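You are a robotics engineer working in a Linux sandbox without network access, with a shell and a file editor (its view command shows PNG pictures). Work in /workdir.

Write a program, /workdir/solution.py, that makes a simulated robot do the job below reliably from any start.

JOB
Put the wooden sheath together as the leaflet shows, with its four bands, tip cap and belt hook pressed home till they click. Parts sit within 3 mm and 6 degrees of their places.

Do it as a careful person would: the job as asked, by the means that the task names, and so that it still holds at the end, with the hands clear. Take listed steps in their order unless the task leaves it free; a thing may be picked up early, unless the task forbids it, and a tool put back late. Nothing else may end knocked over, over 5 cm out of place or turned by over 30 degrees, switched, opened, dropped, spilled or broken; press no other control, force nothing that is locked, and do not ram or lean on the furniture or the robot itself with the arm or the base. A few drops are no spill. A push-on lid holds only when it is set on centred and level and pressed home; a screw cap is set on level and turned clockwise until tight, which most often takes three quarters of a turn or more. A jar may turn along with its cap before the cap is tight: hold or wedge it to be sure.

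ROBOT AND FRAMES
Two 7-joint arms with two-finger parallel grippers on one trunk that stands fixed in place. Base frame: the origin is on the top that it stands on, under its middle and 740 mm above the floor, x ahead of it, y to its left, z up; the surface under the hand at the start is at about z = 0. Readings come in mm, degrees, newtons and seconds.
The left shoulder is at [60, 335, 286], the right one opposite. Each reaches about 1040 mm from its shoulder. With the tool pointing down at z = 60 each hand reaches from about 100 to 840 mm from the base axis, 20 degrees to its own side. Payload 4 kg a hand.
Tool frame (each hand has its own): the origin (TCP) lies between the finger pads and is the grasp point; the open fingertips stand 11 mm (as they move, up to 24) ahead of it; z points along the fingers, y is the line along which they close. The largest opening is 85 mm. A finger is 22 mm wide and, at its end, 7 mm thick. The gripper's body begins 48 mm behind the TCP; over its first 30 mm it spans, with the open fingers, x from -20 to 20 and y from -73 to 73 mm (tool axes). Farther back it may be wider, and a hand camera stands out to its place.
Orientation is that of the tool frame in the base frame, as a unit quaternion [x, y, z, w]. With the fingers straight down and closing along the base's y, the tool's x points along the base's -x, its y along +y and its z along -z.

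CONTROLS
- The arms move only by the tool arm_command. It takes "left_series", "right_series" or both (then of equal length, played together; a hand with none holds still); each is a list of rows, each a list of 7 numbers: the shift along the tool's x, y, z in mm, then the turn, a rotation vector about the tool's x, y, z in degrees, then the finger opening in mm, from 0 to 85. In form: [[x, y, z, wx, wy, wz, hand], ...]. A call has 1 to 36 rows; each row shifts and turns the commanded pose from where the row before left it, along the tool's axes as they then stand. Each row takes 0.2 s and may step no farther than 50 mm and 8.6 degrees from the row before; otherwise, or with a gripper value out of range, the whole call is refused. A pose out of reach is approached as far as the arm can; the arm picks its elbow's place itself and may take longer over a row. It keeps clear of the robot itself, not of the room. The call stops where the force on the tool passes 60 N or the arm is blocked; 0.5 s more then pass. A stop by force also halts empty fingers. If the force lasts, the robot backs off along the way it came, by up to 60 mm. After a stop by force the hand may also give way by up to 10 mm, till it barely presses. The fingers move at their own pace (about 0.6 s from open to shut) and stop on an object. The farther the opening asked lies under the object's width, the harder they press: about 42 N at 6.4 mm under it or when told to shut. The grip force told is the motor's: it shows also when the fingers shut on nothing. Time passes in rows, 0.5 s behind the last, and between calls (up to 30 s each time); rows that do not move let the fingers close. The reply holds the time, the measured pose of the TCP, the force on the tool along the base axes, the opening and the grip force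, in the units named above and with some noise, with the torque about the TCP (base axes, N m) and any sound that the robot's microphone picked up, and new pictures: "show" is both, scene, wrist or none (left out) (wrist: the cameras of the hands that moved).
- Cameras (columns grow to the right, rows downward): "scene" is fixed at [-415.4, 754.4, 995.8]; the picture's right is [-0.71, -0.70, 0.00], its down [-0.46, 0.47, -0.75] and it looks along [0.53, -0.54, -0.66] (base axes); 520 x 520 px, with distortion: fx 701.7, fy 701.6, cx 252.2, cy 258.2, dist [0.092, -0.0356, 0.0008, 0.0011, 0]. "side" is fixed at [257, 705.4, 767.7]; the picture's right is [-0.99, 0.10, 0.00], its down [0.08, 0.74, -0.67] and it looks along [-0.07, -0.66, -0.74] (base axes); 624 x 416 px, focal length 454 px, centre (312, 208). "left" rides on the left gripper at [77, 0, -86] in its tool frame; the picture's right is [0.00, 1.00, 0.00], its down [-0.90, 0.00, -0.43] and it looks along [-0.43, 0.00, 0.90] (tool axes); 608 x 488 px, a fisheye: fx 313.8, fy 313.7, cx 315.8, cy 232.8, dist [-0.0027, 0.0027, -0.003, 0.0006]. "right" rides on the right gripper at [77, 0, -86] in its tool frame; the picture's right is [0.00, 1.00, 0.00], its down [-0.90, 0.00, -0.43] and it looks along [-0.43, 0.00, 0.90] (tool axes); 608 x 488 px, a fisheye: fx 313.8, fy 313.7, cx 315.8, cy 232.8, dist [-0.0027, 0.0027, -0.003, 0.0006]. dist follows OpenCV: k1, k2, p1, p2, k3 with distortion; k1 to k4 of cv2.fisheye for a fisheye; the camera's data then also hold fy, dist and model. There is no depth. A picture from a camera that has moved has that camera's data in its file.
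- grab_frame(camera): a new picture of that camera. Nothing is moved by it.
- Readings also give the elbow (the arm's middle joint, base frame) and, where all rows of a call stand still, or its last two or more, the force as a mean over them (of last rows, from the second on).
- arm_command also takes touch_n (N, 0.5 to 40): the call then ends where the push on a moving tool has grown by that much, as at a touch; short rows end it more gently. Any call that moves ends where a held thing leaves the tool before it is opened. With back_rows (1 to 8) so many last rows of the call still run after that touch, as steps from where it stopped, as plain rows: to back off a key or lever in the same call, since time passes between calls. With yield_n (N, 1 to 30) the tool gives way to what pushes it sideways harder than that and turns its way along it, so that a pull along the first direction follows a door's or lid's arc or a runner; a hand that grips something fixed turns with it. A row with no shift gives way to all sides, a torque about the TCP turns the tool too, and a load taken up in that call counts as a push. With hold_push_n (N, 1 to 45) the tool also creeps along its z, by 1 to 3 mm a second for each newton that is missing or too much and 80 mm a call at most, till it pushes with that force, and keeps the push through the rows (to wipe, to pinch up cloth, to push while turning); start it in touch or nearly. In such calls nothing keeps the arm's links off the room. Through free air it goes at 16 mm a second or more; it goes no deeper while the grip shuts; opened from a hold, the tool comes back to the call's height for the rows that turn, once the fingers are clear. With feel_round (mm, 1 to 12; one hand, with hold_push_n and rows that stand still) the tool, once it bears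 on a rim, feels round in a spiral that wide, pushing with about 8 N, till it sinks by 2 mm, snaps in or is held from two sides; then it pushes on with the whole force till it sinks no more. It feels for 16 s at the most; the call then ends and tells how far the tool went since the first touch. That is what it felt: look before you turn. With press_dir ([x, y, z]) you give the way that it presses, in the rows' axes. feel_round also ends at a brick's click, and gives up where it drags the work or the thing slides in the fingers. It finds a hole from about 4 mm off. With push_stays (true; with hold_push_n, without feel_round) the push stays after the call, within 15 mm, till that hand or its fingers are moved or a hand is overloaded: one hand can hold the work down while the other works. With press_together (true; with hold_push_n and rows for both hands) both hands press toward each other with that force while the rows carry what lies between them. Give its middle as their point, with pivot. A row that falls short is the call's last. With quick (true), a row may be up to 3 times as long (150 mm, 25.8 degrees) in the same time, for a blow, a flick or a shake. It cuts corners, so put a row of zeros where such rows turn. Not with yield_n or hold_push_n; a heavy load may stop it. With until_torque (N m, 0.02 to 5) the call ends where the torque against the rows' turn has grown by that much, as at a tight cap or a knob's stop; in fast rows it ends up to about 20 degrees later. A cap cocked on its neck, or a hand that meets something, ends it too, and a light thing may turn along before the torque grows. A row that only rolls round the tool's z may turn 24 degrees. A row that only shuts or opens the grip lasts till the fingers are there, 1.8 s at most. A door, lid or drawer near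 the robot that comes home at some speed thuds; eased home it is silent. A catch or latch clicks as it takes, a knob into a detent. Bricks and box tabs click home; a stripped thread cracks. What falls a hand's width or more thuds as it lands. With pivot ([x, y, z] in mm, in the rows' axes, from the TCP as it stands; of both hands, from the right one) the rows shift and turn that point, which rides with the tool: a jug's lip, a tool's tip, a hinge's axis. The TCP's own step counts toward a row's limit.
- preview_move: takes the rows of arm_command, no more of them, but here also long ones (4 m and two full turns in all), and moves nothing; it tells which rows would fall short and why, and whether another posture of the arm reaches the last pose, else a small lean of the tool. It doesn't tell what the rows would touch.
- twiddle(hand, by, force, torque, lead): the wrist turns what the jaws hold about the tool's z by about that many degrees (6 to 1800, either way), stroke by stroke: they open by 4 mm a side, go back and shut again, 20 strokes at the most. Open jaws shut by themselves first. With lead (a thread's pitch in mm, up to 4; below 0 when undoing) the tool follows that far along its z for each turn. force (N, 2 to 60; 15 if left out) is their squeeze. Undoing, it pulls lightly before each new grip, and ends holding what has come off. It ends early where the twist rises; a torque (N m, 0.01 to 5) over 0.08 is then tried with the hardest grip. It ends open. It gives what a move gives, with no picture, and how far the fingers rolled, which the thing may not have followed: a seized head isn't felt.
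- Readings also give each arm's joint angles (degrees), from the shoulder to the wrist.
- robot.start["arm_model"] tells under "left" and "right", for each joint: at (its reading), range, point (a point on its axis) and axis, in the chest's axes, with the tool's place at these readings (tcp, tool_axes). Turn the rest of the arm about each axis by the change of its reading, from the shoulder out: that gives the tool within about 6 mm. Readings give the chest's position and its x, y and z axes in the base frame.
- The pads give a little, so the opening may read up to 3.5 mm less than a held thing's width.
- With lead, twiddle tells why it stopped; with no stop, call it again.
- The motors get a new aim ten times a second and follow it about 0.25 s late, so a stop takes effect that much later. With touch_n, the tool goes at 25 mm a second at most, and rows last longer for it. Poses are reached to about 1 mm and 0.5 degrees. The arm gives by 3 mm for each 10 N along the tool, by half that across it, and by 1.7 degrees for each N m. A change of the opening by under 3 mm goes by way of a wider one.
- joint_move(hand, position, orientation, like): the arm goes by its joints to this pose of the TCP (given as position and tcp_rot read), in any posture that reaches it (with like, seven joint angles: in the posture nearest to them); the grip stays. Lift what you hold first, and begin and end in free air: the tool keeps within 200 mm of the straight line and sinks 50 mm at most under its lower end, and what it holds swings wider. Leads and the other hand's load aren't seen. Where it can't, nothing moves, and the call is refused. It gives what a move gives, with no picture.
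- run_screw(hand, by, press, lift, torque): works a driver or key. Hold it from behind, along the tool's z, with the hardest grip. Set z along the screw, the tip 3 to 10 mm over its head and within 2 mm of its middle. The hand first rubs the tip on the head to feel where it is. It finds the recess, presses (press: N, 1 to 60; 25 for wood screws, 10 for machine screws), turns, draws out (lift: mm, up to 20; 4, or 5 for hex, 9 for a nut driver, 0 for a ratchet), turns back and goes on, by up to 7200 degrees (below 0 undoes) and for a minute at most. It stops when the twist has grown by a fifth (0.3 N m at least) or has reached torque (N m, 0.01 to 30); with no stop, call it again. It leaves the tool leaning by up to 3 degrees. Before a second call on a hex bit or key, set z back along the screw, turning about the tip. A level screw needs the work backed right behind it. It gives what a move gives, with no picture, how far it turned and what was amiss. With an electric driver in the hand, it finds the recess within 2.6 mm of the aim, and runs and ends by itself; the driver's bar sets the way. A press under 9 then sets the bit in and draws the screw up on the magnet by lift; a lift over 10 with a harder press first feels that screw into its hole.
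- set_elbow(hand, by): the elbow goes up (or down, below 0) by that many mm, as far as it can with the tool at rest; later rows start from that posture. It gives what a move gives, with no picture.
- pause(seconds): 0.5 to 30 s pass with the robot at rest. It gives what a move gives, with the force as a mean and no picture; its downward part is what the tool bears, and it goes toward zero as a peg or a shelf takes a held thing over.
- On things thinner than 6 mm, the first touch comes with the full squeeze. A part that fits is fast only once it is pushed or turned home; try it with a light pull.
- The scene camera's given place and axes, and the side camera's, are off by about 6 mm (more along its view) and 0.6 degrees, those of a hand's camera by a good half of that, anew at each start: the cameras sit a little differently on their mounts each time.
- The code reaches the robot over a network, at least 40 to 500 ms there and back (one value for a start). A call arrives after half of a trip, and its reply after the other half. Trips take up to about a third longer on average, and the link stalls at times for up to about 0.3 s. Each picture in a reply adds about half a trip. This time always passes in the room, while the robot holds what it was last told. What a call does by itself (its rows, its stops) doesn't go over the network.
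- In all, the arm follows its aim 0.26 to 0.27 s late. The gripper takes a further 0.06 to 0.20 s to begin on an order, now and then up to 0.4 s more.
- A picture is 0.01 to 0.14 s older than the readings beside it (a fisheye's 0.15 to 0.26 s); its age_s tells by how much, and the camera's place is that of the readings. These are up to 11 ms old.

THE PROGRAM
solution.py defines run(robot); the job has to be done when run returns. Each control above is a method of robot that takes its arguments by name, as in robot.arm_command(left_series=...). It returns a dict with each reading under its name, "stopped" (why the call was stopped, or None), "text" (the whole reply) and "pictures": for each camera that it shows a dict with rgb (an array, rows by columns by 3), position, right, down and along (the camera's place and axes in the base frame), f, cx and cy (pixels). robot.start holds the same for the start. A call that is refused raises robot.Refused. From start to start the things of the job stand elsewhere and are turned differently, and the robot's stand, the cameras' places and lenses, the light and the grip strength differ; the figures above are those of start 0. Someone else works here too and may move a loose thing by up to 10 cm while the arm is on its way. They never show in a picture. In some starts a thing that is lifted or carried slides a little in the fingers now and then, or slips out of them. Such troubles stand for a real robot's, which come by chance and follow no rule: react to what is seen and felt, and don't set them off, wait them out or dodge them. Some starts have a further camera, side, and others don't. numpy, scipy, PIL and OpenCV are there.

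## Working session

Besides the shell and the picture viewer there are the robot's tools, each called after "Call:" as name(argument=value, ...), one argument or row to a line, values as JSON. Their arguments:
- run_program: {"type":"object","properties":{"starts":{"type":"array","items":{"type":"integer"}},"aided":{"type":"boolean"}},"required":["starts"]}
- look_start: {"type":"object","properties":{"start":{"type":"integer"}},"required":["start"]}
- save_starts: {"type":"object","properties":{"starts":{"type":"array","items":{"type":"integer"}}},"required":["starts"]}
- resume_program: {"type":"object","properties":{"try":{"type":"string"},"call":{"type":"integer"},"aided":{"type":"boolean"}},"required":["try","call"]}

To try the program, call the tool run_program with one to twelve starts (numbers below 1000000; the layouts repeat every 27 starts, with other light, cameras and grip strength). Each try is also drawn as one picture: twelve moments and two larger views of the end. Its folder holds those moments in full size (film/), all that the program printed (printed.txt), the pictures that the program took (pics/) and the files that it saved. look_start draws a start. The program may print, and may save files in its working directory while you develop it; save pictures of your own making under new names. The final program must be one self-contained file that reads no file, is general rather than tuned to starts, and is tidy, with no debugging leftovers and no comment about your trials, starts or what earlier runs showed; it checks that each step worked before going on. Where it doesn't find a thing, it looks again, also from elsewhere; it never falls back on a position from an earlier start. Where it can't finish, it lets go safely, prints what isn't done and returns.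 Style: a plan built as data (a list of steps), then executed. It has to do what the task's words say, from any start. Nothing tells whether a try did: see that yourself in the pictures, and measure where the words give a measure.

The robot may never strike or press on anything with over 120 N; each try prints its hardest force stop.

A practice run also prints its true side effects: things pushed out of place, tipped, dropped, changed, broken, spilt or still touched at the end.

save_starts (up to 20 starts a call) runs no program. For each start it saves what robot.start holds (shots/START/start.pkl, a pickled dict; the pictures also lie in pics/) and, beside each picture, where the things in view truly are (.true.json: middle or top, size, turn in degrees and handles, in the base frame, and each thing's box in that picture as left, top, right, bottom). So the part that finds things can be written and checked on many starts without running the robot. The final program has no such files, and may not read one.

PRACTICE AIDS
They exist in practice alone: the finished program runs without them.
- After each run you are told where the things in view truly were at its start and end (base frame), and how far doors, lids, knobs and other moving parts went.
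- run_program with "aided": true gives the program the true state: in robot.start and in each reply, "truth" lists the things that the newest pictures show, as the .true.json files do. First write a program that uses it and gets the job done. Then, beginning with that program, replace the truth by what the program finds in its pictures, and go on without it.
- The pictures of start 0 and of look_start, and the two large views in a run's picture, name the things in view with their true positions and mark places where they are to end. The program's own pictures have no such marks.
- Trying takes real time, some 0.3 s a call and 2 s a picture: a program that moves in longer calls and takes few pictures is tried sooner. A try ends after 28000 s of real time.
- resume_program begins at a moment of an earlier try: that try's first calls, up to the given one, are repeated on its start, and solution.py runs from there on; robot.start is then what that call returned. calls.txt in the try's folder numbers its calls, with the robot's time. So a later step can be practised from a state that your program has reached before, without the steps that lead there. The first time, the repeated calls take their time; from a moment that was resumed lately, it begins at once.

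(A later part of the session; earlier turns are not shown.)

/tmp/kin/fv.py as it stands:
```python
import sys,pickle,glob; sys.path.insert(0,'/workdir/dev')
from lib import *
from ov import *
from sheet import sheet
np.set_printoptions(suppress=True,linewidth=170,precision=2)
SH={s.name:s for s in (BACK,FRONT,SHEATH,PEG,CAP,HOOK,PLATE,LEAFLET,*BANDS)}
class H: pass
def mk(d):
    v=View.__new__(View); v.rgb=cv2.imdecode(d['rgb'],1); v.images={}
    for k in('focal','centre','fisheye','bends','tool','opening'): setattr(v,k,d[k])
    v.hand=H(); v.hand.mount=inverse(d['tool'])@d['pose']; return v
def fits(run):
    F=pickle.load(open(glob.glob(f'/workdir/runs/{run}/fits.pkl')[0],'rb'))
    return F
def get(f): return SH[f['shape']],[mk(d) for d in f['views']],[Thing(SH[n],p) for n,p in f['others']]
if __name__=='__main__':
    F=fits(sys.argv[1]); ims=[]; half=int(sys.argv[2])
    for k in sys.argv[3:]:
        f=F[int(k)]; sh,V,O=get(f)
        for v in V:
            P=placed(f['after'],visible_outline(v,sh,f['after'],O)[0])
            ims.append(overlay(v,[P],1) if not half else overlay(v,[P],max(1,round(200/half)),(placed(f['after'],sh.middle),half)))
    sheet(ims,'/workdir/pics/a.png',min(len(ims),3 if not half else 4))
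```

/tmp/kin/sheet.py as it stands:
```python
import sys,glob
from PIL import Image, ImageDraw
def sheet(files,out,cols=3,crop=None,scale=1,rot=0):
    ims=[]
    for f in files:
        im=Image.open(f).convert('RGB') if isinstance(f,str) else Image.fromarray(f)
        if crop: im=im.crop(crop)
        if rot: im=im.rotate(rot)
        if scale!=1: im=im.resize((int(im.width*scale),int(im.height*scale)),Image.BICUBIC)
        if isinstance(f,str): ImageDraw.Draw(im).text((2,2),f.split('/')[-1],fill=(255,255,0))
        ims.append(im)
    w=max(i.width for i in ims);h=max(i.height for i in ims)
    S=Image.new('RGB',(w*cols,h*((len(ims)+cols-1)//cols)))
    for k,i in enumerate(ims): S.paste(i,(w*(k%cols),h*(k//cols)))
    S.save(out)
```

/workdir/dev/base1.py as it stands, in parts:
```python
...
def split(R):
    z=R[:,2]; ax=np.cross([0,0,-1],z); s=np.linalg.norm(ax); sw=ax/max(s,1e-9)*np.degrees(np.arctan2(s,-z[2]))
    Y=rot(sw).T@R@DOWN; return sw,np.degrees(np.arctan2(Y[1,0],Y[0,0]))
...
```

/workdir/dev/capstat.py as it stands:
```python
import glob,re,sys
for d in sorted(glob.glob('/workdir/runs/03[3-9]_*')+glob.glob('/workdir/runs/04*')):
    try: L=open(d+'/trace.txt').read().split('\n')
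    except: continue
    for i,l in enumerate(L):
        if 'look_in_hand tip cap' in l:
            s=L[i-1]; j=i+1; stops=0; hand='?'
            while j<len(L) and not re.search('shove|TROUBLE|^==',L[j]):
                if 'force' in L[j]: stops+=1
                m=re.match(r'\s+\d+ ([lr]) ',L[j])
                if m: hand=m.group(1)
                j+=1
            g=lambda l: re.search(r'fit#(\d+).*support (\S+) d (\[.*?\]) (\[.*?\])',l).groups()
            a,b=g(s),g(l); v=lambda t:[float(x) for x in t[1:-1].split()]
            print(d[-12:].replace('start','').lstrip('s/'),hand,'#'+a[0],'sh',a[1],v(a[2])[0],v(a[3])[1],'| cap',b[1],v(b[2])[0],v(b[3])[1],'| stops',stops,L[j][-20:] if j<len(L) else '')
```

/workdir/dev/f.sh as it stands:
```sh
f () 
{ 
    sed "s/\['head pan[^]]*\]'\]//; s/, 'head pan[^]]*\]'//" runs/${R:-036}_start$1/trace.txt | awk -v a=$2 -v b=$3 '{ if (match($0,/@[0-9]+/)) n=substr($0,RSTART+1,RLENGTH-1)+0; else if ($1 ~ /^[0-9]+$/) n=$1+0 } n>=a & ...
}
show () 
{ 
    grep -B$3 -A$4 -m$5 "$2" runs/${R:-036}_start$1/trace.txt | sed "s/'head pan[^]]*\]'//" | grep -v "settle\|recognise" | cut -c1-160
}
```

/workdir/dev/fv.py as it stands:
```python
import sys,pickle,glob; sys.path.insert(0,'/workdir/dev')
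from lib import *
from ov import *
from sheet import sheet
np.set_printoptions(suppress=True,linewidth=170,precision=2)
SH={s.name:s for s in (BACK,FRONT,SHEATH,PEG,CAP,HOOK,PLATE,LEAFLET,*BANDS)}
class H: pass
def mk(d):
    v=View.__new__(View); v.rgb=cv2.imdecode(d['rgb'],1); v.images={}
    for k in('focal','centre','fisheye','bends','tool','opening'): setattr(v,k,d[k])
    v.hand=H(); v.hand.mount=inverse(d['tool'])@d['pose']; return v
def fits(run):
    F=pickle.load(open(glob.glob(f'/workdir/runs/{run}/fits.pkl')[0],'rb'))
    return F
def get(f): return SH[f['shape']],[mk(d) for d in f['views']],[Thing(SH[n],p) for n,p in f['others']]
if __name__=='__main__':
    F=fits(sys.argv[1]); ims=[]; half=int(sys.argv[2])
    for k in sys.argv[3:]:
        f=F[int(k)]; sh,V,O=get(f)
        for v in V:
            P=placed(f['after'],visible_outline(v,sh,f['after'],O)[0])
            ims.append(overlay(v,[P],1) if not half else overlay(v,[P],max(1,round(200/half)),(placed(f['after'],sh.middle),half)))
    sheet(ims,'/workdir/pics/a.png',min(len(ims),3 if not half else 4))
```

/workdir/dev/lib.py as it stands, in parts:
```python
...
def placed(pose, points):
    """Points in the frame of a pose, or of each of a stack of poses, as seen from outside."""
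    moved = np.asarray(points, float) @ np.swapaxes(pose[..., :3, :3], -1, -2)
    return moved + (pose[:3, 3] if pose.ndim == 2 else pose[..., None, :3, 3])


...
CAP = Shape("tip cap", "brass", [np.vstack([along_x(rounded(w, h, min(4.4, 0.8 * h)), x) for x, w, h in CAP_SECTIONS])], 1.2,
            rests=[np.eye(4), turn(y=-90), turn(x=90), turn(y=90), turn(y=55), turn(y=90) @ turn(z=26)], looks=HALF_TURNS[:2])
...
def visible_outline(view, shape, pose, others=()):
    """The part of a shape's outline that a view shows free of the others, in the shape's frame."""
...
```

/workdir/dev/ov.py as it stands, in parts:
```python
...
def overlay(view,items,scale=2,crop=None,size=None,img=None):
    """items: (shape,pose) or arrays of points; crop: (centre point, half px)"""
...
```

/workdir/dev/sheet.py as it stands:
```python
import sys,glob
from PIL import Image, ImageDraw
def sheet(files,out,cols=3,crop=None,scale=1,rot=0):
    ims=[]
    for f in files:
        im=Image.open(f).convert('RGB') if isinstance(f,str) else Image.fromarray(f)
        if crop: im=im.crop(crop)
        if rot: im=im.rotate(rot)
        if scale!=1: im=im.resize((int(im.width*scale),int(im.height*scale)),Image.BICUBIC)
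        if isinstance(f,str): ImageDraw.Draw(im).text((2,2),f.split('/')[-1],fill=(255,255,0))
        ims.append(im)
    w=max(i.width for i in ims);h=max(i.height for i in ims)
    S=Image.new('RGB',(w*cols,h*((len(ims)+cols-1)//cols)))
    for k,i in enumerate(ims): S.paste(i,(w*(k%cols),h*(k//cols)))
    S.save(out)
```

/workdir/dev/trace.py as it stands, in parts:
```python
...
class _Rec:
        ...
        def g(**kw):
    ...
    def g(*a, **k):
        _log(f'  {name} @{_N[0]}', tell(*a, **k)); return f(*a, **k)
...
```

Call:
run_program(
  starts=[162,163,164,165,166,167,168,169,170,171,172,173],
)

```text
start 162: the program ran to its end; ended at 1166 s after 774 calls; force stops 0; side effects: none; picture: runs/039_start162/film.png
truly, at the start (base frame, mm): sheath back middle [226.0, 129.0, 6.0], turned -103.0 degrees; carved sheath front middle [353.0, 75.0, 9.0], turned -89.0 degrees; sheath peg middle [145.0, 79.0, 8.0], turned -145.0 degrees; sheath peg middle [244.0, 305.0, 3.0], turned -151.0 degrees; sheath peg middle [215.0, 176.0, 19.0], turned 76.0 degrees; brass band middle [380.0, -199.0, 16.0], turned 70.0 degrees; brass band middle [229.0, -82.0, 15.0], turned -101.0 degrees; brass band middle [100.0, -129.0, 14.0], turned -100.0 degrees; brass band middle [269.0, -124.0, 13.0], turned -116.0 degrees; brass tip cap middle [188.0, -330.0, 12.0], turned 101.0 degrees; belt hook middle [436.0, 366.0, 14.0], turned 112.0 degrees; sheath leaflet middle [564.0, 93.0, 133.0], turned -81.0 degrees
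truly, at the end (base frame, mm): sheath back middle [375.0, 103.0, 7.0], turned 1.0 degrees; carved sheath front middle [375.0, 103.0, 22.0], turned -92.0 degrees; brass band middle [370.0, 189.0, 16.0], turned 0.0 degrees; brass band middle [368.0, 124.0, 15.0], turned 178.0 degrees; brass band middle [366.0, 59.0, 14.0], turned 174.0 degrees; brass band middle [364.0, -1.0, 13.0], turned 2.0 degrees; brass tip cap middle [362.0, -66.0, 12.0], turned 5.0 degrees; belt hook middle [371.0, 224.0, 37.0], turned -92.0 degrees; sheath leaflet middle [564.0, 93.0, 133.0], turned -81.0 degrees
put peg 4 in: no way was found to move the peg
The sheath is put together.
cpu 34 heard snap@433 snap@500 snap@567 snap@621 snap@736 snap@766

start 163: the program ran to its end; ended at 1260 s after 802 calls; force stops 0; side effects: none; picture: runs/039_start163/film.png
truly, at the start (base frame, mm): sheath back middle [626.0, 72.0, 6.0], turned 165.0 degrees; carved sheath front middle [580.0, -32.0, 9.0], turned 175.0 degrees; sheath peg middle [617.0, 131.0, 8.0], turned -155.0 degrees; sheath peg middle [801.0, 271.0, 8.0], turned -99.0 degrees; brass band middle [313.0, -83.0, 16.0], turned 13.0 degrees; brass band middle [389.0, 159.0, 15.0], turned -160.0 degrees; brass band middle [278.0, 33.0, 14.0], turned 173.0 degrees; brass band middle [386.0, 59.0, 13.0], turned 126.0 degrees; brass tip cap middle [170.0, 109.0, 12.0], turned 25.0 degrees; belt hook middle [693.0, 246.0, 14.0], turned -134.0 degrees; sheath leaflet middle [733.0, -240.0, 133.0], turned -170.0 degrees
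truly, at the end (base frame, mm): sheath back middle [494.0, 195.0, 7.0], turned 16.0 degrees; carved sheath front middle [494.0, 195.0, 22.0], turned 110.0 degrees; brass band middle [531.0, 117.0, 16.0], turned 17.0 degrees; brass band middle [509.0, 178.0, 15.0], turned 16.0 degrees; brass band middle [486.0, 239.0, 14.0], turned -159.0 degrees; brass band middle [466.0, 295.0, 13.0], turned -136.0 degrees; brass tip cap middle [443.0, 356.0, 12.0], turned -115.0 degrees; belt hook middle [542.0, 85.0, 37.0], turned 110.0 degrees; sheath leaflet middle [733.0, -240.0, 133.0], turned -170.0 degrees
The sheath is put together.
cpu 27 heard snap@412 snap@470 snap@567 snap@630 snap@707 snap@750

start 164: the program ran to its end; ended at 2639 s after 1402 calls; force stops 0; side effects: none; picture: runs/039_start164/film.png
truly, at the start (base frame, mm): sheath back middle [229.0, 141.0, 6.0], turned -103.0 degrees; carved sheath front middle [333.0, 79.0, 9.0], turned -91.0 degrees; sheath peg middle [230.0, 487.0, 8.0], turned -44.0 degrees; sheath peg middle [80.0, 160.0, 8.0], turned 35.0 degrees; sheath peg middle [279.0, 341.0, 8.0], turned -22.0 degrees; sheath peg middle [153.0, 118.0, 8.0], turned -122.0 degrees; brass band middle [346.0, -225.0, 16.0], turned 101.0 degrees; brass band middle [82.0, -99.0, 15.0], turned -71.0 degrees; brass band middle [163.0, -195.0, 14.0], turned -78.0 degrees; brass band middle [282.0, -124.0, 13.0], turned -109.0 degrees; brass tip cap middle [382.0, -315.0, 12.0], turned 89.0 degrees; belt hook middle [369.0, 294.0, 14.0], turned 134.0 degrees; sheath leaflet middle [535.0, -15.0, 133.0], turned -91.0 degrees
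truly, at the end (base frame, mm): sheath back middle [328.0, -118.0, 7.0], turned -62.0 degrees; carved sheath front middle [328.0, -118.0, 22.0], turned -60.0 degrees; brass band middle [279.0, -46.0, 16.0], turned -104.0 degrees; brass band middle [311.0, -103.0, 15.0], turned -85.0 degrees; brass band middle [343.0, -159.0, 14.0], turned 16.0 degrees; brass band middle [373.0, -211.0, 13.0], turned 21.0 degrees; brass tip cap middle [369.0, -33.0, 13.0], turned 92.0 degrees; belt hook middle [367.0, 302.0, 14.0], turned 140.0 degrees; sheath leaflet middle [535.0, -15.0, 133.0], turned -91.0 degrees
lay the work where both hands get at it: the sheath did not come up
slide band 2 on: the sheath did not come up
slide tip cap on: the sheath did not come up
press tip cap home: the sheath did not get down to the table
press tip cap home: the sheath did not get down to the table
press tip cap home: the sheath did not get down to the table
lay the work where both hands get at it: the sheath did not get down to the table
lay the work where both hands get at it: the sheath did not get down to the table
lay the work where both hands get at it: the sheath did not get down to the table
lay the work where both hands get at it: the sheath did not get down to the table
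lay the work where both hands get at it: the sheath did not get down to the table
lay the work where both hands get at it: the sheath did not get down to the table
Not done: lay the work where both hands get at it, press tip cap home, put the belt hook in, press the belt hook home, check the finished sheath
cpu 56 heard snap@488 snap@631 snap@701 snap@753

start 165: the program ran to its end; ended at 1253 s after 827 calls; force stops 0; side effects: none; picture: runs/039_start165/film.png
truly, at the start (base frame, mm): sheath back middle [231.0, 85.0, 6.0], turned -106.0 degrees; carved sheath front middle [332.0, 62.0, 9.0], turned -92.0 degrees; sheath peg middle [357.0, 288.0, 8.0], turned -124.0 degrees; sheath peg middle [157.0, 240.0, 8.0], turned 22.0 degrees; sheath peg middle [223.0, 287.0, 8.0], turned 39.0 degrees; sheath peg middle [416.0, 189.0, 8.0], turned -178.0 degrees; brass band middle [349.0, -204.0, 16.0], turned 124.0 degrees; brass band middle [255.0, -166.0, 15.0], turned -81.0 degrees; brass band middle [149.0, -106.0, 14.0], turned -83.0 degrees; brass band middle [337.0, -137.0, 13.0], turned -133.0 degrees; brass tip cap middle [154.0, -315.0, 12.0], turned 98.0 degrees; belt hook middle [143.0, 98.0, 14.0], turned -153.0 degrees; sheath leaflet middle [561.0, 133.0, 133.0], turned -95.0 degrees
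truly, at the end (base frame, mm): sheath back middle [362.0, 148.0, 7.0], turned 179.0 degrees; carved sheath front middle [362.0, 148.0, 22.0], turned -90.0 degrees; brass band middle [355.0, 234.0, 16.0], turned 15.0 degrees; brass band middle [355.0, 169.0, 15.0], turned 180.0 degrees; brass band middle [355.0, 104.0, 14.0], turned 0.0 degrees; brass band middle [355.0, 44.0, 13.0], turned 174.0 degrees; brass tip cap middle [355.0, -21.0, 12.0], turned 7.0 degrees; belt hook middle [355.0, 268.0, 37.0], turned -90.0 degrees; sheath leaflet middle [561.0, 133.0, 133.0], turned -95.0 degrees
The sheath is put together.
cpu 26 heard snap@378 snap@446 snap@517 snap@569 snap@691 pop@732 snap@763 snap, pop@783 snap@813

start 166: the program ran to its end; ended at 1335 s after 832 calls; force stops 0; side effects: none; picture: runs/039_start166/film.png
truly, at the start (base frame, mm): sheath back middle [223.0, 62.0, 6.0], turned -102.0 degrees; carved sheath front middle [329.0, -3.0, 9.0], turned -92.0 degrees; sheath peg middle [100.0, 171.0, 8.0], turned -126.0 degrees; sheath peg middle [293.0, 404.0, 8.0], turned 83.0 degrees; sheath peg middle [436.0, 247.0, 8.0], turned -95.0 degrees; brass band middle [291.0, -320.0, 16.0], turned 64.0 degrees; brass band middle [217.0, -190.0, 15.0], turned -122.0 degrees; brass band middle [189.0, -341.0, 14.0], turned -48.0 degrees; brass band middle [306.0, -235.0, 13.0], turned -143.0 degrees; brass tip cap middle [182.0, -437.0, 12.0], turned 121.0 degrees; belt hook middle [140.0, 376.0, 14.0], turned -19.0 degrees; sheath leaflet middle [543.0, -21.0, 133.0], turned -88.0 degrees
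truly, at the end (base frame, mm): sheath back middle [354.0, 25.0, 7.0], turned -19.0 degrees; carved sheath front middle [354.0, 25.0, 22.0], turned -93.0 degrees; brass band middle [351.0, 112.0, 16.0], turned -30.0 degrees; brass band middle [348.0, 47.0, 15.0], turned -166.0 degrees; brass band middle [344.0, -18.0, 14.0], turned -175.0 degrees; brass band middle [341.0, -78.0, 13.0], turned -178.0 degrees; brass tip cap middle [337.0, -143.0, 12.0], turned 179.0 degrees; belt hook middle [353.0, 146.0, 37.0], turned -93.0 degrees; sheath leaflet middle [543.0, -21.0, 133.0], turned -88.0 degrees
put the belt hook in: no way was found to move the belt hook
The sheath is put together.
cpu 29 heard snap@412 snap@480 snap@547 snap@617 snap@668 snap@823

start 167: the program ran to its end; ended at 3928 s after 2678 calls; force stops 0; side effects: none; picture: runs/039_start167/film.png
truly, at the start (base frame, mm): sheath back middle [227.0, 26.0, 6.0], turned -101.0 degrees; carved sheath front middle [345.0, 16.0, 9.0], turned -99.0 degrees; sheath peg middle [193.0, 188.0, 19.0], turned 121.0 degrees; sheath peg middle [175.0, 290.0, 8.0], turned -109.0 degrees; sheath peg middle [132.0, 27.0, 8.0], turned 91.0 degrees; sheath peg middle [142.0, 79.0, 8.0], turned -14.0 degrees; brass band middle [386.0, -281.0, 16.0], turned 67.0 degrees; brass band middle [70.0, -243.0, 15.0], turned -112.0 degrees; brass band middle [293.0, -312.0, 14.0], turned -77.0 degrees; brass band middle [194.0, -193.0, 13.0], turned -122.0 degrees; brass tip cap middle [279.0, -371.0, 12.0], turned 72.0 degrees; belt hook middle [129.0, 121.0, 14.0], turned 150.0 degrees; sheath leaflet middle [544.0, 63.0, 133.0], turned -87.0 degrees
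truly, at the end (base frame, mm): sheath back middle [377.0, 23.0, 7.0], turned -6.0 degrees; carved sheath front middle [377.0, 23.0, 22.0], turned -92.0 degrees; brass band middle [373.0, 110.0, 16.0], turned -8.0 degrees; brass band middle [370.0, 45.0, 15.0], turned -161.0 degrees; brass band middle [368.0, -20.0, 14.0], turned 2.0 degrees; brass band middle [366.0, -80.0, 13.0], turned -5.0 degrees; brass tip cap middle [363.0, -145.0, 12.0], turned 179.0 degrees; belt hook middle [186.0, 124.0, 11.0], turned -174.0 degrees; sheath leaflet middle [544.0, 63.0, 133.0], turned -87.0 degrees
lay the front on the pegs: the front did not go in
slide band 3 on: the band 3 is not where it was
slide band 3 on: the right arm was stopped on its way
slide band 3 on: the right arm was stopped on its way
slide tip cap on: the tip cap met something before the tip
slide tip cap on: the tip cap did not come up
slide tip cap on: the right arm was stopped on its way
put the belt hook in: the right arm was stopped on its way
put the belt hook in: the belt hook is nowhere to be seen
put the belt hook in: the right hand found no way to its waiting place
put the belt hook in: the belt hook is nowhere to be seen
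put the belt hook in: the belt hook is nowhere to be seen
put the belt hook in: the belt hook is nowhere to be seen
put the belt hook in: the belt hook is nowhere to be seen
put the belt hook in: the belt hook is nowhere to be seen
put the belt hook in: the belt hook is nowhere to be seen
look the table over ABORT by time
cpu 174 heard snap@423 snap@499 snap@869 snap@935 snap@1250

start 168: the program ran to its end; ended at 1214 s after 772 calls; force stops 0; side effects: none; picture: runs/039_start168/film.png
truly, at the start (base frame, mm): sheath back middle [646.0, 81.0, 6.0], turned 168.0 degrees; carved sheath front middle [583.0, -53.0, 9.0], turned 175.0 degrees; sheath peg middle [570.0, 147.0, 8.0], turned 24.0 degrees; sheath peg middle [738.0, 147.0, 8.0], turned -166.0 degrees; sheath peg middle [832.0, 36.0, 3.0], turned 70.0 degrees; sheath peg middle [818.0, -68.0, 8.0], turned -76.0 degrees; brass band middle [291.0, 8.0, 16.0], turned -29.0 degrees; brass band middle [370.0, 124.0, 15.0], turned 142.0 degrees; brass band middle [256.0, 169.0, 14.0], turned 177.0 degrees; brass band middle [347.0, -76.0, 13.0], turned 97.0 degrees; brass tip cap middle [180.0, 101.0, 12.0], turned 16.0 degrees; belt hook middle [640.0, 200.0, 14.0], turned 53.0 degrees; sheath leaflet middle [545.0, -254.0, 133.0], turned -171.0 degrees
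truly, at the end (base frame, mm): sheath back middle [479.0, 184.0, 7.0], turned 20.0 degrees; carved sheath front middle [479.0, 184.0, 22.0], turned 110.0 degrees; brass band middle [516.0, 106.0, 16.0], turned 21.0 degrees; brass band middle [493.0, 167.0, 15.0], turned -160.0 degrees; brass band middle [471.0, 228.0, 14.0], turned -161.0 degrees; brass band middle [451.0, 284.0, 13.0], turned 21.0 degrees; brass tip cap middle [428.0, 345.0, 13.0], turned 13.0 degrees; belt hook middle [527.0, 73.0, 37.0], turned 109.0 degrees; sheath leaflet middle [545.0, -254.0, 133.0], turned -171.0 degrees
The sheath is put together.
cpu 27 heard snap@372 snap@446 snap@522 snap@603 snap@731 snap@763

start 169: the program ran to its end; ended at 1613 s after 936 calls; force stops 0; side effects: none; picture: runs/039_start169/film.png
truly, at the start (base frame, mm): sheath back middle [174.0, -82.0, 6.0], turned -106.0 degrees; carved sheath front middle [269.0, -122.0, 9.0], turned -90.0 degrees; sheath peg middle [251.0, 78.0, 8.0], turned 148.0 degrees; sheath peg middle [334.0, 150.0, 8.0], turned -83.0 degrees; sheath peg middle [99.0, 24.0, 8.0], turned 18.0 degrees; brass band middle [194.0, -383.0, 16.0], turned 92.0 degrees; brass band middle [170.0, -334.0, 15.0], turned -94.0 degrees; brass band middle [126.0, -459.0, 14.0], turned -60.0 degrees; brass band middle [240.0, -338.0, 13.0], turned -138.0 degrees; brass tip cap middle [299.0, -494.0, 12.0], turned 47.0 degrees; belt hook middle [185.0, 295.0, 14.0], turned 37.0 degrees; sheath leaflet middle [482.0, -14.0, 133.0], turned -99.0 degrees
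truly, at the end (base frame, mm): sheath back middle [324.0, 59.0, 7.0], turned -14.0 degrees; carved sheath front middle [324.0, 59.0, 22.0], turned 80.0 degrees; brass band middle [317.0, -27.0, 16.0], turned -14.0 degrees; brass band middle [328.0, 37.0, 15.0], turned 172.0 degrees; brass band middle [339.0, 101.0, 14.0], turned -15.0 degrees; brass band middle [350.0, 160.0, 13.0], turned -180.0 degrees; brass tip cap middle [361.0, 224.0, 12.0], turned -20.0 degrees; belt hook middle [311.0, -61.0, 37.0], turned 80.0 degrees; sheath leaflet middle [482.0, -14.0, 133.0], turned -99.0 degrees
put peg 4 in: the peg is nowhere to be seen
put peg 4 in: the peg is nowhere to be seen
The sheath is put together.
cpu 39 heard snap@562 snap@639 snap@712 snap@786 snap@899 snap@928

start 170: the program ran to its end; ended at 1262 s after 845 calls; force stops 0; side effects: none; picture: runs/039_start170/film.png
truly, at the start (base frame, mm): sheath back middle [353.0, -66.0, 6.0], turned -14.0 degrees; carved sheath front middle [388.0, 35.0, 9.0], turned -2.0 degrees; sheath peg middle [193.0, 54.0, 8.0], turned 1.0 degrees; sheath peg middle [253.0, -163.0, 8.0], turned 171.0 degrees; sheath peg middle [161.0, -47.0, 8.0], turned 168.0 degrees; sheath peg middle [389.0, -183.0, 8.0], turned -6.0 degrees; brass band middle [734.0, 76.0, 16.0], turned -139.0 degrees; brass band middle [643.0, -176.0, 15.0], turned 16.0 degrees; brass band middle [726.0, -206.0, 14.0], turned -3.0 degrees; brass band middle [619.0, 19.0, 13.0], turned -17.0 degrees; brass tip cap middle [836.0, 4.0, 12.0], turned 154.0 degrees; belt hook middle [57.0, -117.0, 14.0], turned 16.0 degrees; sheath leaflet middle [425.0, 251.0, 133.0], turned 16.0 degrees
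truly, at the end (base frame, mm): sheath back middle [491.0, -186.0, 7.0], turned -18.0 degrees; carved sheath front middle [491.0, -185.0, 22.0], turned 59.0 degrees; brass band middle [453.0, -263.0, 16.0], turned -18.0 degrees; brass band middle [486.0, -208.0, 15.0], turned -23.0 degrees; brass band middle [520.0, -152.0, 14.0], turned 143.0 degrees; brass band middle [551.0, -101.0, 13.0], turned -27.0 degrees; brass tip cap middle [584.0, -45.0, 12.0], turned -30.0 degrees; belt hook middle [435.0, -293.0, 37.0], turned 59.0 degrees; sheath leaflet middle [425.0, 251.0, 133.0], turned 16.0 degrees
The sheath is put together.
cpu 30 heard snap@447 snap@525 snap@595 snap@666 snap@743 snap@836

start 171: the program ran to its end; ended at 1654 s after 1099 calls; force stops 0; side effects: none; picture: runs/039_start171/film.png
truly, at the start (base frame, mm): sheath back middle [612.0, 138.0, 6.0], turned 145.0 degrees; carved sheath front middle [675.0, -45.0, 9.0], turned 171.0 degrees; sheath peg middle [728.0, 67.0, 3.0], turned 113.0 degrees; sheath peg middle [851.0, 142.0, 8.0], turned 92.0 degrees; sheath peg middle [725.0, 98.0, 19.0], turned -16.0 degrees; sheath peg middle [870.0, -111.0, 8.0], turned -124.0 degrees; brass band middle [259.0, -19.0, 16.0], turned -7.0 degrees; brass band middle [401.0, 49.0, 15.0], turned 162.0 degrees; brass band middle [264.0, 80.0, 14.0], turned -158.0 degrees; brass band middle [374.0, -81.0, 13.0], turned 145.0 degrees; brass tip cap middle [177.0, 141.0, 12.0], turned -14.0 degrees; belt hook middle [770.0, 276.0, 14.0], turned 2.0 degrees; sheath leaflet middle [614.0, -245.0, 133.0], turned 180.0 degrees
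truly, at the end (base frame, mm): sheath back middle [519.0, 193.0, 7.0], turned 7.0 degrees; carved sheath front middle [519.0, 192.0, 22.0], turned 99.0 degrees; brass band middle [541.0, 109.0, 16.0], turned 8.0 degrees; brass band middle [530.0, 174.0, 15.0], turned -171.0 degrees; brass band middle [519.0, 238.0, 14.0], turned 13.0 degrees; brass band middle [509.0, 297.0, 13.0], turned 11.0 degrees; brass tip cap middle [498.0, 361.0, 12.0], turned 21.0 degrees; belt hook middle [546.0, 75.0, 37.0], turned 100.0 degrees; sheath leaflet middle [614.0, -245.0, 133.0], turned 180.0 degrees
look the table over: the left hand found no way to its waiting place
slide band 3 on: the band 3 did not come up
slide band 3 on: the left arm was stopped on its way
slide tip cap on: the left arm was stopped on its way
The sheath is put together.
cpu 36 heard snap@485 snap@541 thud@616 snap@882 snap@944 snap@1058 snap@1092

start 172: the program ran to its end; ended at 1518 s after 838 calls; force stops 0; side effects: none; picture: runs/039_start172/film.png
truly, at the start (base frame, mm): sheath back middle [220.0, 113.0, 6.0], turned -105.0 degrees; carved sheath front middle [326.0, 57.0, 9.0], turned -88.0 degrees; sheath peg middle [118.0, 69.0, 8.0], turned 43.0 degrees; sheath peg middle [220.0, 189.0, 19.0], turned -64.0 degrees; sheath peg middle [262.0, 133.0, 8.0], turned 136.0 degrees; sheath peg middle [313.0, 313.0, 8.0], turned 79.0 degrees; brass band middle [421.0, -213.0, 16.0], turned 130.0 degrees; brass band middle [168.0, -171.0, 15.0], turned -103.0 degrees; brass band middle [209.0, -256.0, 14.0], turned -113.0 degrees; brass band middle [210.0, -102.0, 13.0], turned -130.0 degrees; brass tip cap middle [206.0, -338.0, 12.0], turned 89.0 degrees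; belt hook middle [264.0, 306.0, 9.0], turned -160.0 degrees; sheath leaflet middle [511.0, 122.0, 133.0], turned -83.0 degrees
truly, at the end (base frame, mm): sheath back middle [355.0, -77.0, 7.0], turned -178.0 degrees; carved sheath front middle [355.0, -78.0, 22.0], turned -91.0 degrees; sheath peg middle [371.0, 51.0, 14.0], turned 43.0 degrees; sheath peg middle [361.0, -145.0, 14.0], turned -82.0 degrees; sheath peg middle [332.0, -145.0, 14.0], turned 152.0 degrees; brass band middle [349.0, 9.0, 16.0], turned -56.0 degrees; brass band middle [348.0, -56.0, 15.0], turned -20.0 degrees; brass band middle [347.0, -121.0, 14.0], turned -172.0 degrees; brass band middle [346.0, -181.0, 13.0], turned -175.0 degrees; brass tip cap middle [345.0, -246.0, 12.0], turned -3.0 degrees; belt hook middle [350.0, 43.0, 37.0], turned -91.0 degrees; sheath leaflet middle [511.0, 122.0, 133.0], turned -83.0 degrees
put peg 4 in: the right hand found no free way
The sheath is put together.
cpu 30 heard snap@376 snap@444 snap@515 snap@588 snap@711 snap, pop@788 snap@816

start 173: the program ran to its end; ended at 1434 s after 921 calls; force stops 0; side effects: none; picture: runs/039_start173/film.png
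truly, at the start (base frame, mm): sheath back middle [360.0, -88.0, 6.0], turned -18.0 degrees; carved sheath front middle [385.0, 38.0, 9.0], turned -2.0 degrees; sheath peg middle [96.0, 65.0, 8.0], turned 170.0 degrees; sheath peg middle [205.0, -63.0, 19.0], turned 15.0 degrees; sheath peg middle [367.0, -181.0, 8.0], turned -95.0 degrees; sheath peg middle [358.0, -147.0, 8.0], turned 98.0 degrees; brass band middle [739.0, 43.0, 16.0], turned -159.0 degrees; brass band middle [581.0, -185.0, 15.0], turned -17.0 degrees; brass band middle [640.0, -208.0, 14.0], turned -24.0 degrees; brass band middle [587.0, -51.0, 13.0], turned -79.0 degrees; brass tip cap middle [774.0, -42.0, 12.0], turned 156.0 degrees; belt hook middle [350.0, -242.0, 14.0], turned -68.0 degrees; sheath leaflet middle [501.0, 223.0, 133.0], turned -8.0 degrees
truly, at the end (base frame, mm): sheath back middle [470.0, -245.0, 7.0], turned 148.0 degrees; carved sheath front middle [470.0, -245.0, 22.0], turned 58.0 degrees; brass band middle [432.0, -322.0, 16.0], turned 148.0 degrees; brass band middle [466.0, -267.0, 15.0], turned -29.0 degrees; brass band middle [500.0, -211.0, 14.0], turned 148.0 degrees; brass band middle [531.0, -160.0, 13.0], turned 146.0 degrees; brass tip cap middle [565.0, -105.0, 12.0], turned -177.0 degrees; belt hook middle [413.0, -351.0, 37.0], turned 59.0 degrees; sheath leaflet middle [501.0, 223.0, 133.0], turned -8.0 degrees
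lay the front on the pegs: the right arm was stopped on its way
lay the front on the pegs: the front is not where it was
slide tip cap on: the right arm was stopped on its way
The sheath is put together.
cpu 34 heard snap@490 snap@566 snap@646 snap@723 snap@880 snap@913
```

```bash
cd /workdir; cp -r src dev/src_039; source dev/f.sh; R=039; grep "^==\|TROUBLE" runs/039_start164/trace.txt | sed -n '17,32p' | cut -c1-100; f 164 790 960 | grep -v "settle\|touch $\|recognise" | cut -c1-135 | head -70
```

```text
== slide band 2 on @492 t=938 cpu=24
  TROUBLE the sheath did not come up @550
== slide band 2 on @564 t=1079 cpu=26
== slide band 3 on @636 t=1213 cpu=28
== slide band 4 on @706 t=1354 cpu=29
== slide tip cap on @758 t=1457 cpu=30
  TROUBLE the sheath did not come up @793
== slide tip cap on @808 t=1552 cpu=31
== press tip cap home @896 t=1718 cpu=32
  TROUBLE the sheath did not get down to the table @914
== press tip cap home @925 t=1774 cpu=32
  TROUBLE the sheath did not get down to the table @940
== press tip cap home @950 t=1819 cpu=33
  TROUBLE the sheath did not get down to the table @964
== look the table over @974 t=1862 cpu=33
== lay the work where both hands get at it @1066 t=2029 cpu=39
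      793 l [357.1  69.1  71.7] F [-0.3  0.1  0.0] T [-1  0  0] w 0.3  ['row 5 (left hand): the held thing left the tool']
  TROUBLE the sheath did not come up @793
  free_hands @793 
  put_down @797 right lean 25 w36 open 52 cost 0.3 at [ 384.1 -322.5   26.8] yaw 102
      806 r [ 385.4 -322.8   27.0] F [-0.5  0.5  0.0] T [-3  0 -2] w 35.3 touch ['row 6 (right hand): force']
  let_go @806 right F [-0.5  0.5  0.0]
== slide tip cap on @808 t=1552 cpu=31
  take_stock @814 ['sheath']
    fit#72 find_halves sheath support 0.81 d [1.0 2.1 0.0] [-0.0 -0.0 -0.7] at [369.1  71.4  16.5] -88.69 
    fit#73 confirm sheath support 0.89 d [0.3 0.0 0.0] [-0.0 -0.0  0.0] at [369.2  71.1  16.5] -88.68 
    home [1, 1, 1, 1, 0]    seats [0.0 0.0 0.0 0.0]
  take @820 tip cap right lean 25 w36 open 52 cost 0.0 at [ 384.1 -322.5   26.8] yaw 102
    fit#74 confirm tip cap support 0.84 d [0.5 0.7 0.0] [-0.0  0.0  0.2] at [ 383.3 -315.6   11.9] -77.79 
  take @834 sheath left lean 25 w49 open 65 cost 0.7 at [362.0  67.8  26.9] yaw -89
    fit#75 confirm sheath support 0.50 d [0.0 0.1 0.0] [-0.0 -0.0 -0.4] at [369.3  71.1  16.5] -89.03 
    fit#76 look_in_hand sheath support 0.50 d [-1.2  0.0 -0.1] [-0.0 -0.1 -0.1] at [370.1  71.3  61.1] -89.01 
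    fit#77 look_in_hand tip cap support 0.35 d [2.7 0.0 0.1] [0.0 2.1 0.0] at [ 366.7 -130.3   54.7] -89.41 
  slide_along @850 [339.2  -0.2   7.9] -> 327.0 8.0
      851 r [ 365.6 -116.8   71.3] F [-0.4 -0.9 -0.5] T [3 1 1] w 35.6 touch ['row 3 (right hand): force']
      853 r [ 366.7 -114.8   69.7] F [ 0.2  0.1 -1.4] T [ 3  0 -1] w 35.6 touch ['row 2 (right hand): force']
      855 r [ 366.3 -112.3   68.2] F [ 0.5 -0.3 -1.8] T [ 3  2 -2] w 35.6 touch ['row 3 (right hand): force']
      857 r [ 369.4 -109.8   68.5] F [-0.3 -0.9 -0.8] T [3 2 0] w 35.6 touch ['row 2 (right hand): force']
      859 r [ 367.2 -107.6   68.7] F [ 0.4 -1.1 -1.3] T [-4  0  3] w 35.6 touch ['row 2 (right hand): force']
      861 r [ 368.7 -105.7   63.9] F [ 0.4 -0.6 -0.3] T [ 3 -2 -4] w 35.6 touch ['row 2 (right hand): force']
      863 r [ 368.1 -103.5   69.7] F [-0.3  0.4 -2.0] T [-1  1  4] w 35.6 touch ['row 3 (right hand): force']
      865 r [ 373.0 -101.0   66.1] F [-0.6 -1.0 -0.7] T [-3  1 -2] w 35.6 touch ['row 2 (right hand): force']
  push_home @869 
  slide_along @869 [332.0   0.4   5.2] -> 319.0 10.6
      870 r [370.0 -96.2  61.4] F [-0.3 -0.5 -0.4] T [ 0 -2  0] w 35.6 touch ['row 3 (right hand): force']
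      871 r [370.2 -99.4  66.7] F [ 0.1 -0.6 -0.6] T [ 2 -3 -1] w 35.6  
      872 r [369.8 -93.9  68.4] F [ 0.6 -1.0 -1.2] T [ 4 -2 -2] w 35.6 touch ['row 4 (right hand): force']
      873 r [369.1 -98.7  64.4] F [ 0.0 -0.3 -0.9] T [ 1 -3  2] w 35.6  
      874 r [369.5 -91.5  63.9] F [ 0.4 -0.1 -0.7] T [ 3 -2 -2] w 35.6 touch ['row 4 (right hand): force']
      875 r [373.0 -96.6  66.3] F [ 0.9  0.2 -1.2] T [ 3 -1  1] w 35.6  
      876 r [371.8 -89.4  66.3] F [-0.5  0.2 -0.8] T [4 2 4] w 35.6 touch ['row 4 (right hand): force']
      877 r [369.9 -93.8  65.2] F [ 0.3 -0.1  0.6] T [ 1 -1 -2] w 35.6  
      878 r [369.6 -86.9  65.2] F [ 0.7 -0.3 -1.0] T [ 3  0 -1] w 35.6 touch ['row 4 (right hand): force']
      879 r [370.8 -90.9  61.7] F [-0.8  0.7 -0.1] T [1 0 0] w 35.6  
      880 r [371.0 -84.5  60.9] F [ 0.3  0.5 -0.8] T [ 1 -1  0] w 35.6 touch ['row 4 (right hand): force']
      881 r [373.4 -88.5  65.2] F [ 1.0  0.5 -1.9] T [ 0 -1  5] w 35.6  
      882 r [372.9 -81.6  65.3] F [ 0.3 -0.8  0.4] T [ 0 -1 -4] w 35.6 touch ['row 4 (right hand): force']
      883 r [373.4 -85.7  61.5] F [-0.2  0.7 -0.9] T [2 0 0] w 35.6  
      884 r [375.3 -79.9  62.1] F [ 0.6 -1.7  0.0] T [-4  0  0] w 35.6 touch ['row 4 (right hand): force']
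      885 r [371.8 -83.8  62.8] F [ 0.5 -0.2 -1.2] T [-1  3  1] w 35.6  
      886 r [372.8 -77.9  60.2] F [-0.4 -0.7 -0.7] T [ 0  1 -2] w 35.6 touch ['row 4 (right hand): force']
      887 r [374.7 -82.3  56.6] F [ 0.7  1.1 -0.2] T [0 0 3] w 35.6  
  shove @888 6 from [318.2   0.4   7.5]
      889 r [374.8 -64.8  58.2] F [-0.2 -0.1 -1.1] T [2 1 0] w 35.6  
  shove @890 9 from [299.6  -0.1   6.7]
      891 r [372.9 -46.4  58.0] F [ 0.9  0.5 -0.9] T [ 1 -1  1] w 35.6  
  lay_down @892 
      893 l [366.7 104.0  42.1] F [-0.9  3.3 -3.0] T [ 3 -5 -7] w 48.7 touch ['row 6 (left hand): force']
      893 r [370.0 -33.9  31.7] F [ 0.4 -3.1 -1.3] T [ 1  6 -3] w 36.3 touch ['row 6 (left hand): force']
  let_go @893 right F [ 0.4 -3.1 -1.3]
  let_go @894 left F [-0.5  0.8 -2.7]
== press tip cap home @896 t=1718 cpu=32
  take @896 sheath left lean -0 w53 open 69 cost 0.0 at [364.9 156.5  23.4] yaw 92
    fit#78 confirm sheath support 0.38 d [-0.0  0.8  0.0] [0.0 0.0 0.8] at [374.6 107.8  16.5] -87.22 
  put_down @911 left lean -0 w53 open 69 cost 0.0 at [352.7 -11.0  21.6] yaw 90
      914 l [352.5 -11.0  45.9] F [ 0.5 -0.8 -2.3] T [2 1 1] w 52.8 touch ['row 4 (left hand): force']
  TROUBLE the sheath did not get down to the table @914
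  free_hands @914 
  stow @917 
  put_down @917 left lean -0 w53 open 69 cost 0.0 at [299.2 -81.2  21.6] yaw 120
  let_go @923 left F [ 0.3 -0.3 -2.4]
== press tip cap home @925 t=1774 cpu=32
  take @925 sheath left lean -0 w53 open 69 cost 0.0 at [299.2 -81.2  23.4] yaw 120
    fit#79 confirm sheath support 0.61 d [-0.0  1.1  0.0] [-0.0  0.0  0.2] at [ 331.0 -119.4   16.5] -59.76 
  put_down @937 left lean -0 w53 open 69 cost 0.0 at [ 352.7 -151.0   21.6] yaw 90
      940 l [ 352.8 -150.7   39.7] F [-0.1  0.3 -2.2] T [-1  0  4] w 53.3 touch ['row 5 (left hand): force']
```

```bash
cd /workdir; python dev/capstat.py | grep 039; cat > dev/capv.py <<'E'
import sys; sys.path.insert(0,'/workdir/dev')
from fv import *
ims=[]
for a in sys.argv[1:]:
    run,k=a.split(':'); k=int(k)
    F=fits(run); f=F[k]; g=F[k+1]; sh,V,O=get(f)
    for v in V:
        P=placed(f['after'],visible_outline(v,sh,f['after'],O)[0]); Q=placed(g['after'],visible_outline(v,CAP,g['after'],[])[0])
        ims.append(overlay(v,[P,Q],2,(placed(f['after'],(342,0,10)),85)).copy())
sheet(ims,'/workdir/pics/a.png',4)
E
python dev/capv.py 039_start164:76; source dev/f.sh; R=039; f 164 911 914 | cut -c1-140;  f 164 937 940 | cut -c1-140
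```

```text
039_162 r #56 sh 0.61 -0.4 -0.3 | cap 0.67 1.1 0.1 | stops 2  [320.9  -0.2  10.1]
039_163 l #51 sh 0.60 -1.4 -0.3 | cap 0.58 0.3 0.1 | stops 0  [319.7   0.6  10.5]
039_164 r #76 sh 0.50 -1.2 -0.1 | cap 0.35 2.7 2.1 | stops 17  [318.2   0.4   7.5]
039_165 r #53 sh 0.64 -1.6 -0.1 | cap 0.65 0.3 0.3 | stops 5  [319.7  -0.5   7.3]
039_166 r #54 sh 0.68 -2.2 0.1 | cap 0.54 0.3 0.2 | stops 0  [319.0  -0.2  10.0]
039_167 r #87 sh 0.67 -2.1 -0.0 | cap 0.60 0.7 -0.2 | stops 2  [319.3  -0.6   9.8]
039_168 l #54 sh 0.57 -1.5 -0.6 | cap 0.61 0.4 -0.1 | stops 2  [321.5   0.1  11.6]
039_169 l #58 sh 0.66 -1.2 -0.2 | cap 0.56 0.0 -0.4 | stops 2  [319.8  -0.4   8.2]
039_170 l #55 sh 0.57 -0.9 -0.2 | cap 0.72 0.6 3.2 | stops 0  [318.8   0.4   9.0]
039_171 l #69 sh 0.61 -1.0 -0.1 | cap 0.47 -0.3 -1.3 | stops 0  [319.2   0.8   9.9]
039_172 r #55 sh 0.59 -2.0 0.2 | cap 0.54 0.1 -0.1 | stops 0  [319.1   0.2   8.9]
039_173 l #69 sh 0.62 -1.8 0.0 | cap 0.55 0.7 -2.5 | stops 2  [320.0   1.0   8.0]
  put_down @911 left lean -0 w53 open 69 cost 0.0 at [352.7 -11.0  21.6] yaw 90
      914 l [352.5 -11.0  45.9] F [ 0.5 -0.8 -2.3] T [2 1 1] w 52.8 touch ['row 4 (left hand): force']
  TROUBLE the sheath did not get down to the table @914
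  free_hands @914 
  put_down @937 left lean -0 w53 open 69 cost 0.0 at [ 352.7 -151.0   21.6] yaw 90
      940 l [ 352.8 -150.7   39.7] F [-0.1  0.3 -2.2] T [-1  0  4] w 53.3 touch ['row 5 (left hand): force']
  TROUBLE the sheath did not get down to the table @940
  free_hands @940 
```

View /workdir/pics/a.png

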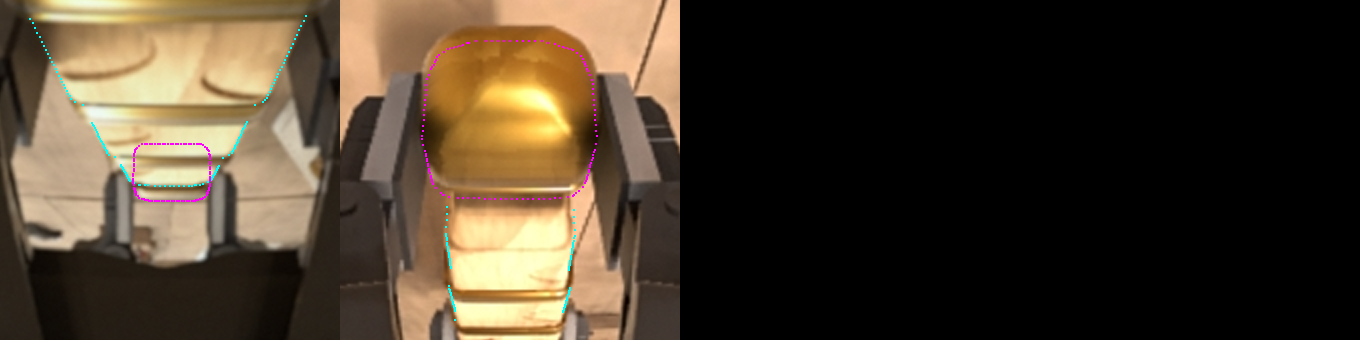

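```bash
cd /workdir; grep "recognise belt hook" runs/039_start167/trace.txt | grep "\[1[789]... 1[123]" | cut -c1-120 | head -12; grep -c "recognise belt hook" runs/039_start167/trace.txt; grep "TROUBLE" runs/039_start167/trace.txt | head -11; cat dev/rv.py
```

```text
    recognise belt hook @1286 [190.0 124.0  15.0] 0.60 [190.1 124.0  13.0] yaw -173 up 1
    recognise belt hook @1289 [190.1 124.0  13.0] 0.38 [183.1 118.1  13.0] yaw 167 up -1
    recognise belt hook @1347 [198.0 124.0  15.0] 0.62 [185.0 123.0  13.0] yaw -175 up -1
    recognise belt hook @1351 [185.0 123.0  13.0] 0.43 [186.5 121.5  13.0] yaw -146 up 1
    recognise belt hook @1355 [170.0 120.0  15.0] 0.69 [188.2 123.1  13.0] yaw 5 up -1
    recognise belt hook @1359 [188.2 123.1  13.0] 0.41 [186.5 122.2  13.0] yaw -146 up 1
    recognise belt hook @1406 [190.0 124.0  15.0] 0.56 [185.2 123.0  13.0] yaw -174 up -1
    recognise belt hook @1410 [185.2 123.0  13.0] 0.38 [187.3 125.7  13.0] yaw 134 up 1
    recognise belt hook @1444 [190.0 124.0  15.0] 0.60 [190.5 123.8  13.0] yaw -174 up 1
    recognise belt hook @1448 [190.5 123.8  13.0] 0.38 [182.9 118.2  13.0] yaw 166 up -1
    recognise belt hook @1542 [194.0 124.0  15.0] 0.54 [184.3 123.0  13.0] yaw 6 up 1
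    recognise belt hook @1546 [184.3 123.0  13.0] 0.38 [187.0 121.0   8.8] yaw 124 up 0
214
  TROUBLE the front did not go in @267
  TROUBLE the band 3 is not where it was @517
  TROUBLE the right arm was stopped on its way @546
  TROUBLE the right arm was stopped on its way @582
  TROUBLE the tip cap met something before the tip @975
  TROUBLE the tip cap did not come up @1020
  TROUBLE the right arm was stopped on its way @1052
  TROUBLE the right arm was stopped on its way @1272
  TROUBLE the belt hook is nowhere to be seen @1431
  TROUBLE the right hand found no way to its waiting place @1457
  TROUBLE the belt hook is nowhere to be seen @1707
import sys,glob,pickle,json; sys.path.insert(0,'/workdir/dev')
from fv import *
from PIL import Image
def run_views(run,a=0,b=10**9):
    d='/workdir/runs/'+run; V,M=pickle.load(open(d+'/views.pkl','rb'))
    fs=sorted((f for f in glob.glob(d+'/pics/*.png') if not f.split('/')[-1].startswith('000')),key=lambda f:int(f.split('/')[-1].split('_')[0]))
    out={}
    for f,(n,name,tool,opening,mount) in zip(fs,V):
        assert name in f
        if a<=n<=b:
            p=json.load(open(f[:-4]+'.json')); p['rgb']=np.array(Image.open(f).convert('RGB')); h=H(); h.tool,h.width,h.mount,h.name=tool,opening,mount if n>120 else M[name],name
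            out[n]=View(p,h)
    return out
if __name__=='__main__':
    V=run_views(sys.argv[1],int(sys.argv[2]),int(sys.argv[3])); ims=[]
    for n,v in V.items():
        if len(sys.argv)>4 and str(n) not in sys.argv[4:]: continue
        im=v.rgb.copy(); cv2.putText(im,str(n),(4,20),0,.7,(0,255,255),2); ims.append(im)
    sheet(ims,'/workdir/pics/a.png',4,scale=.8)
```

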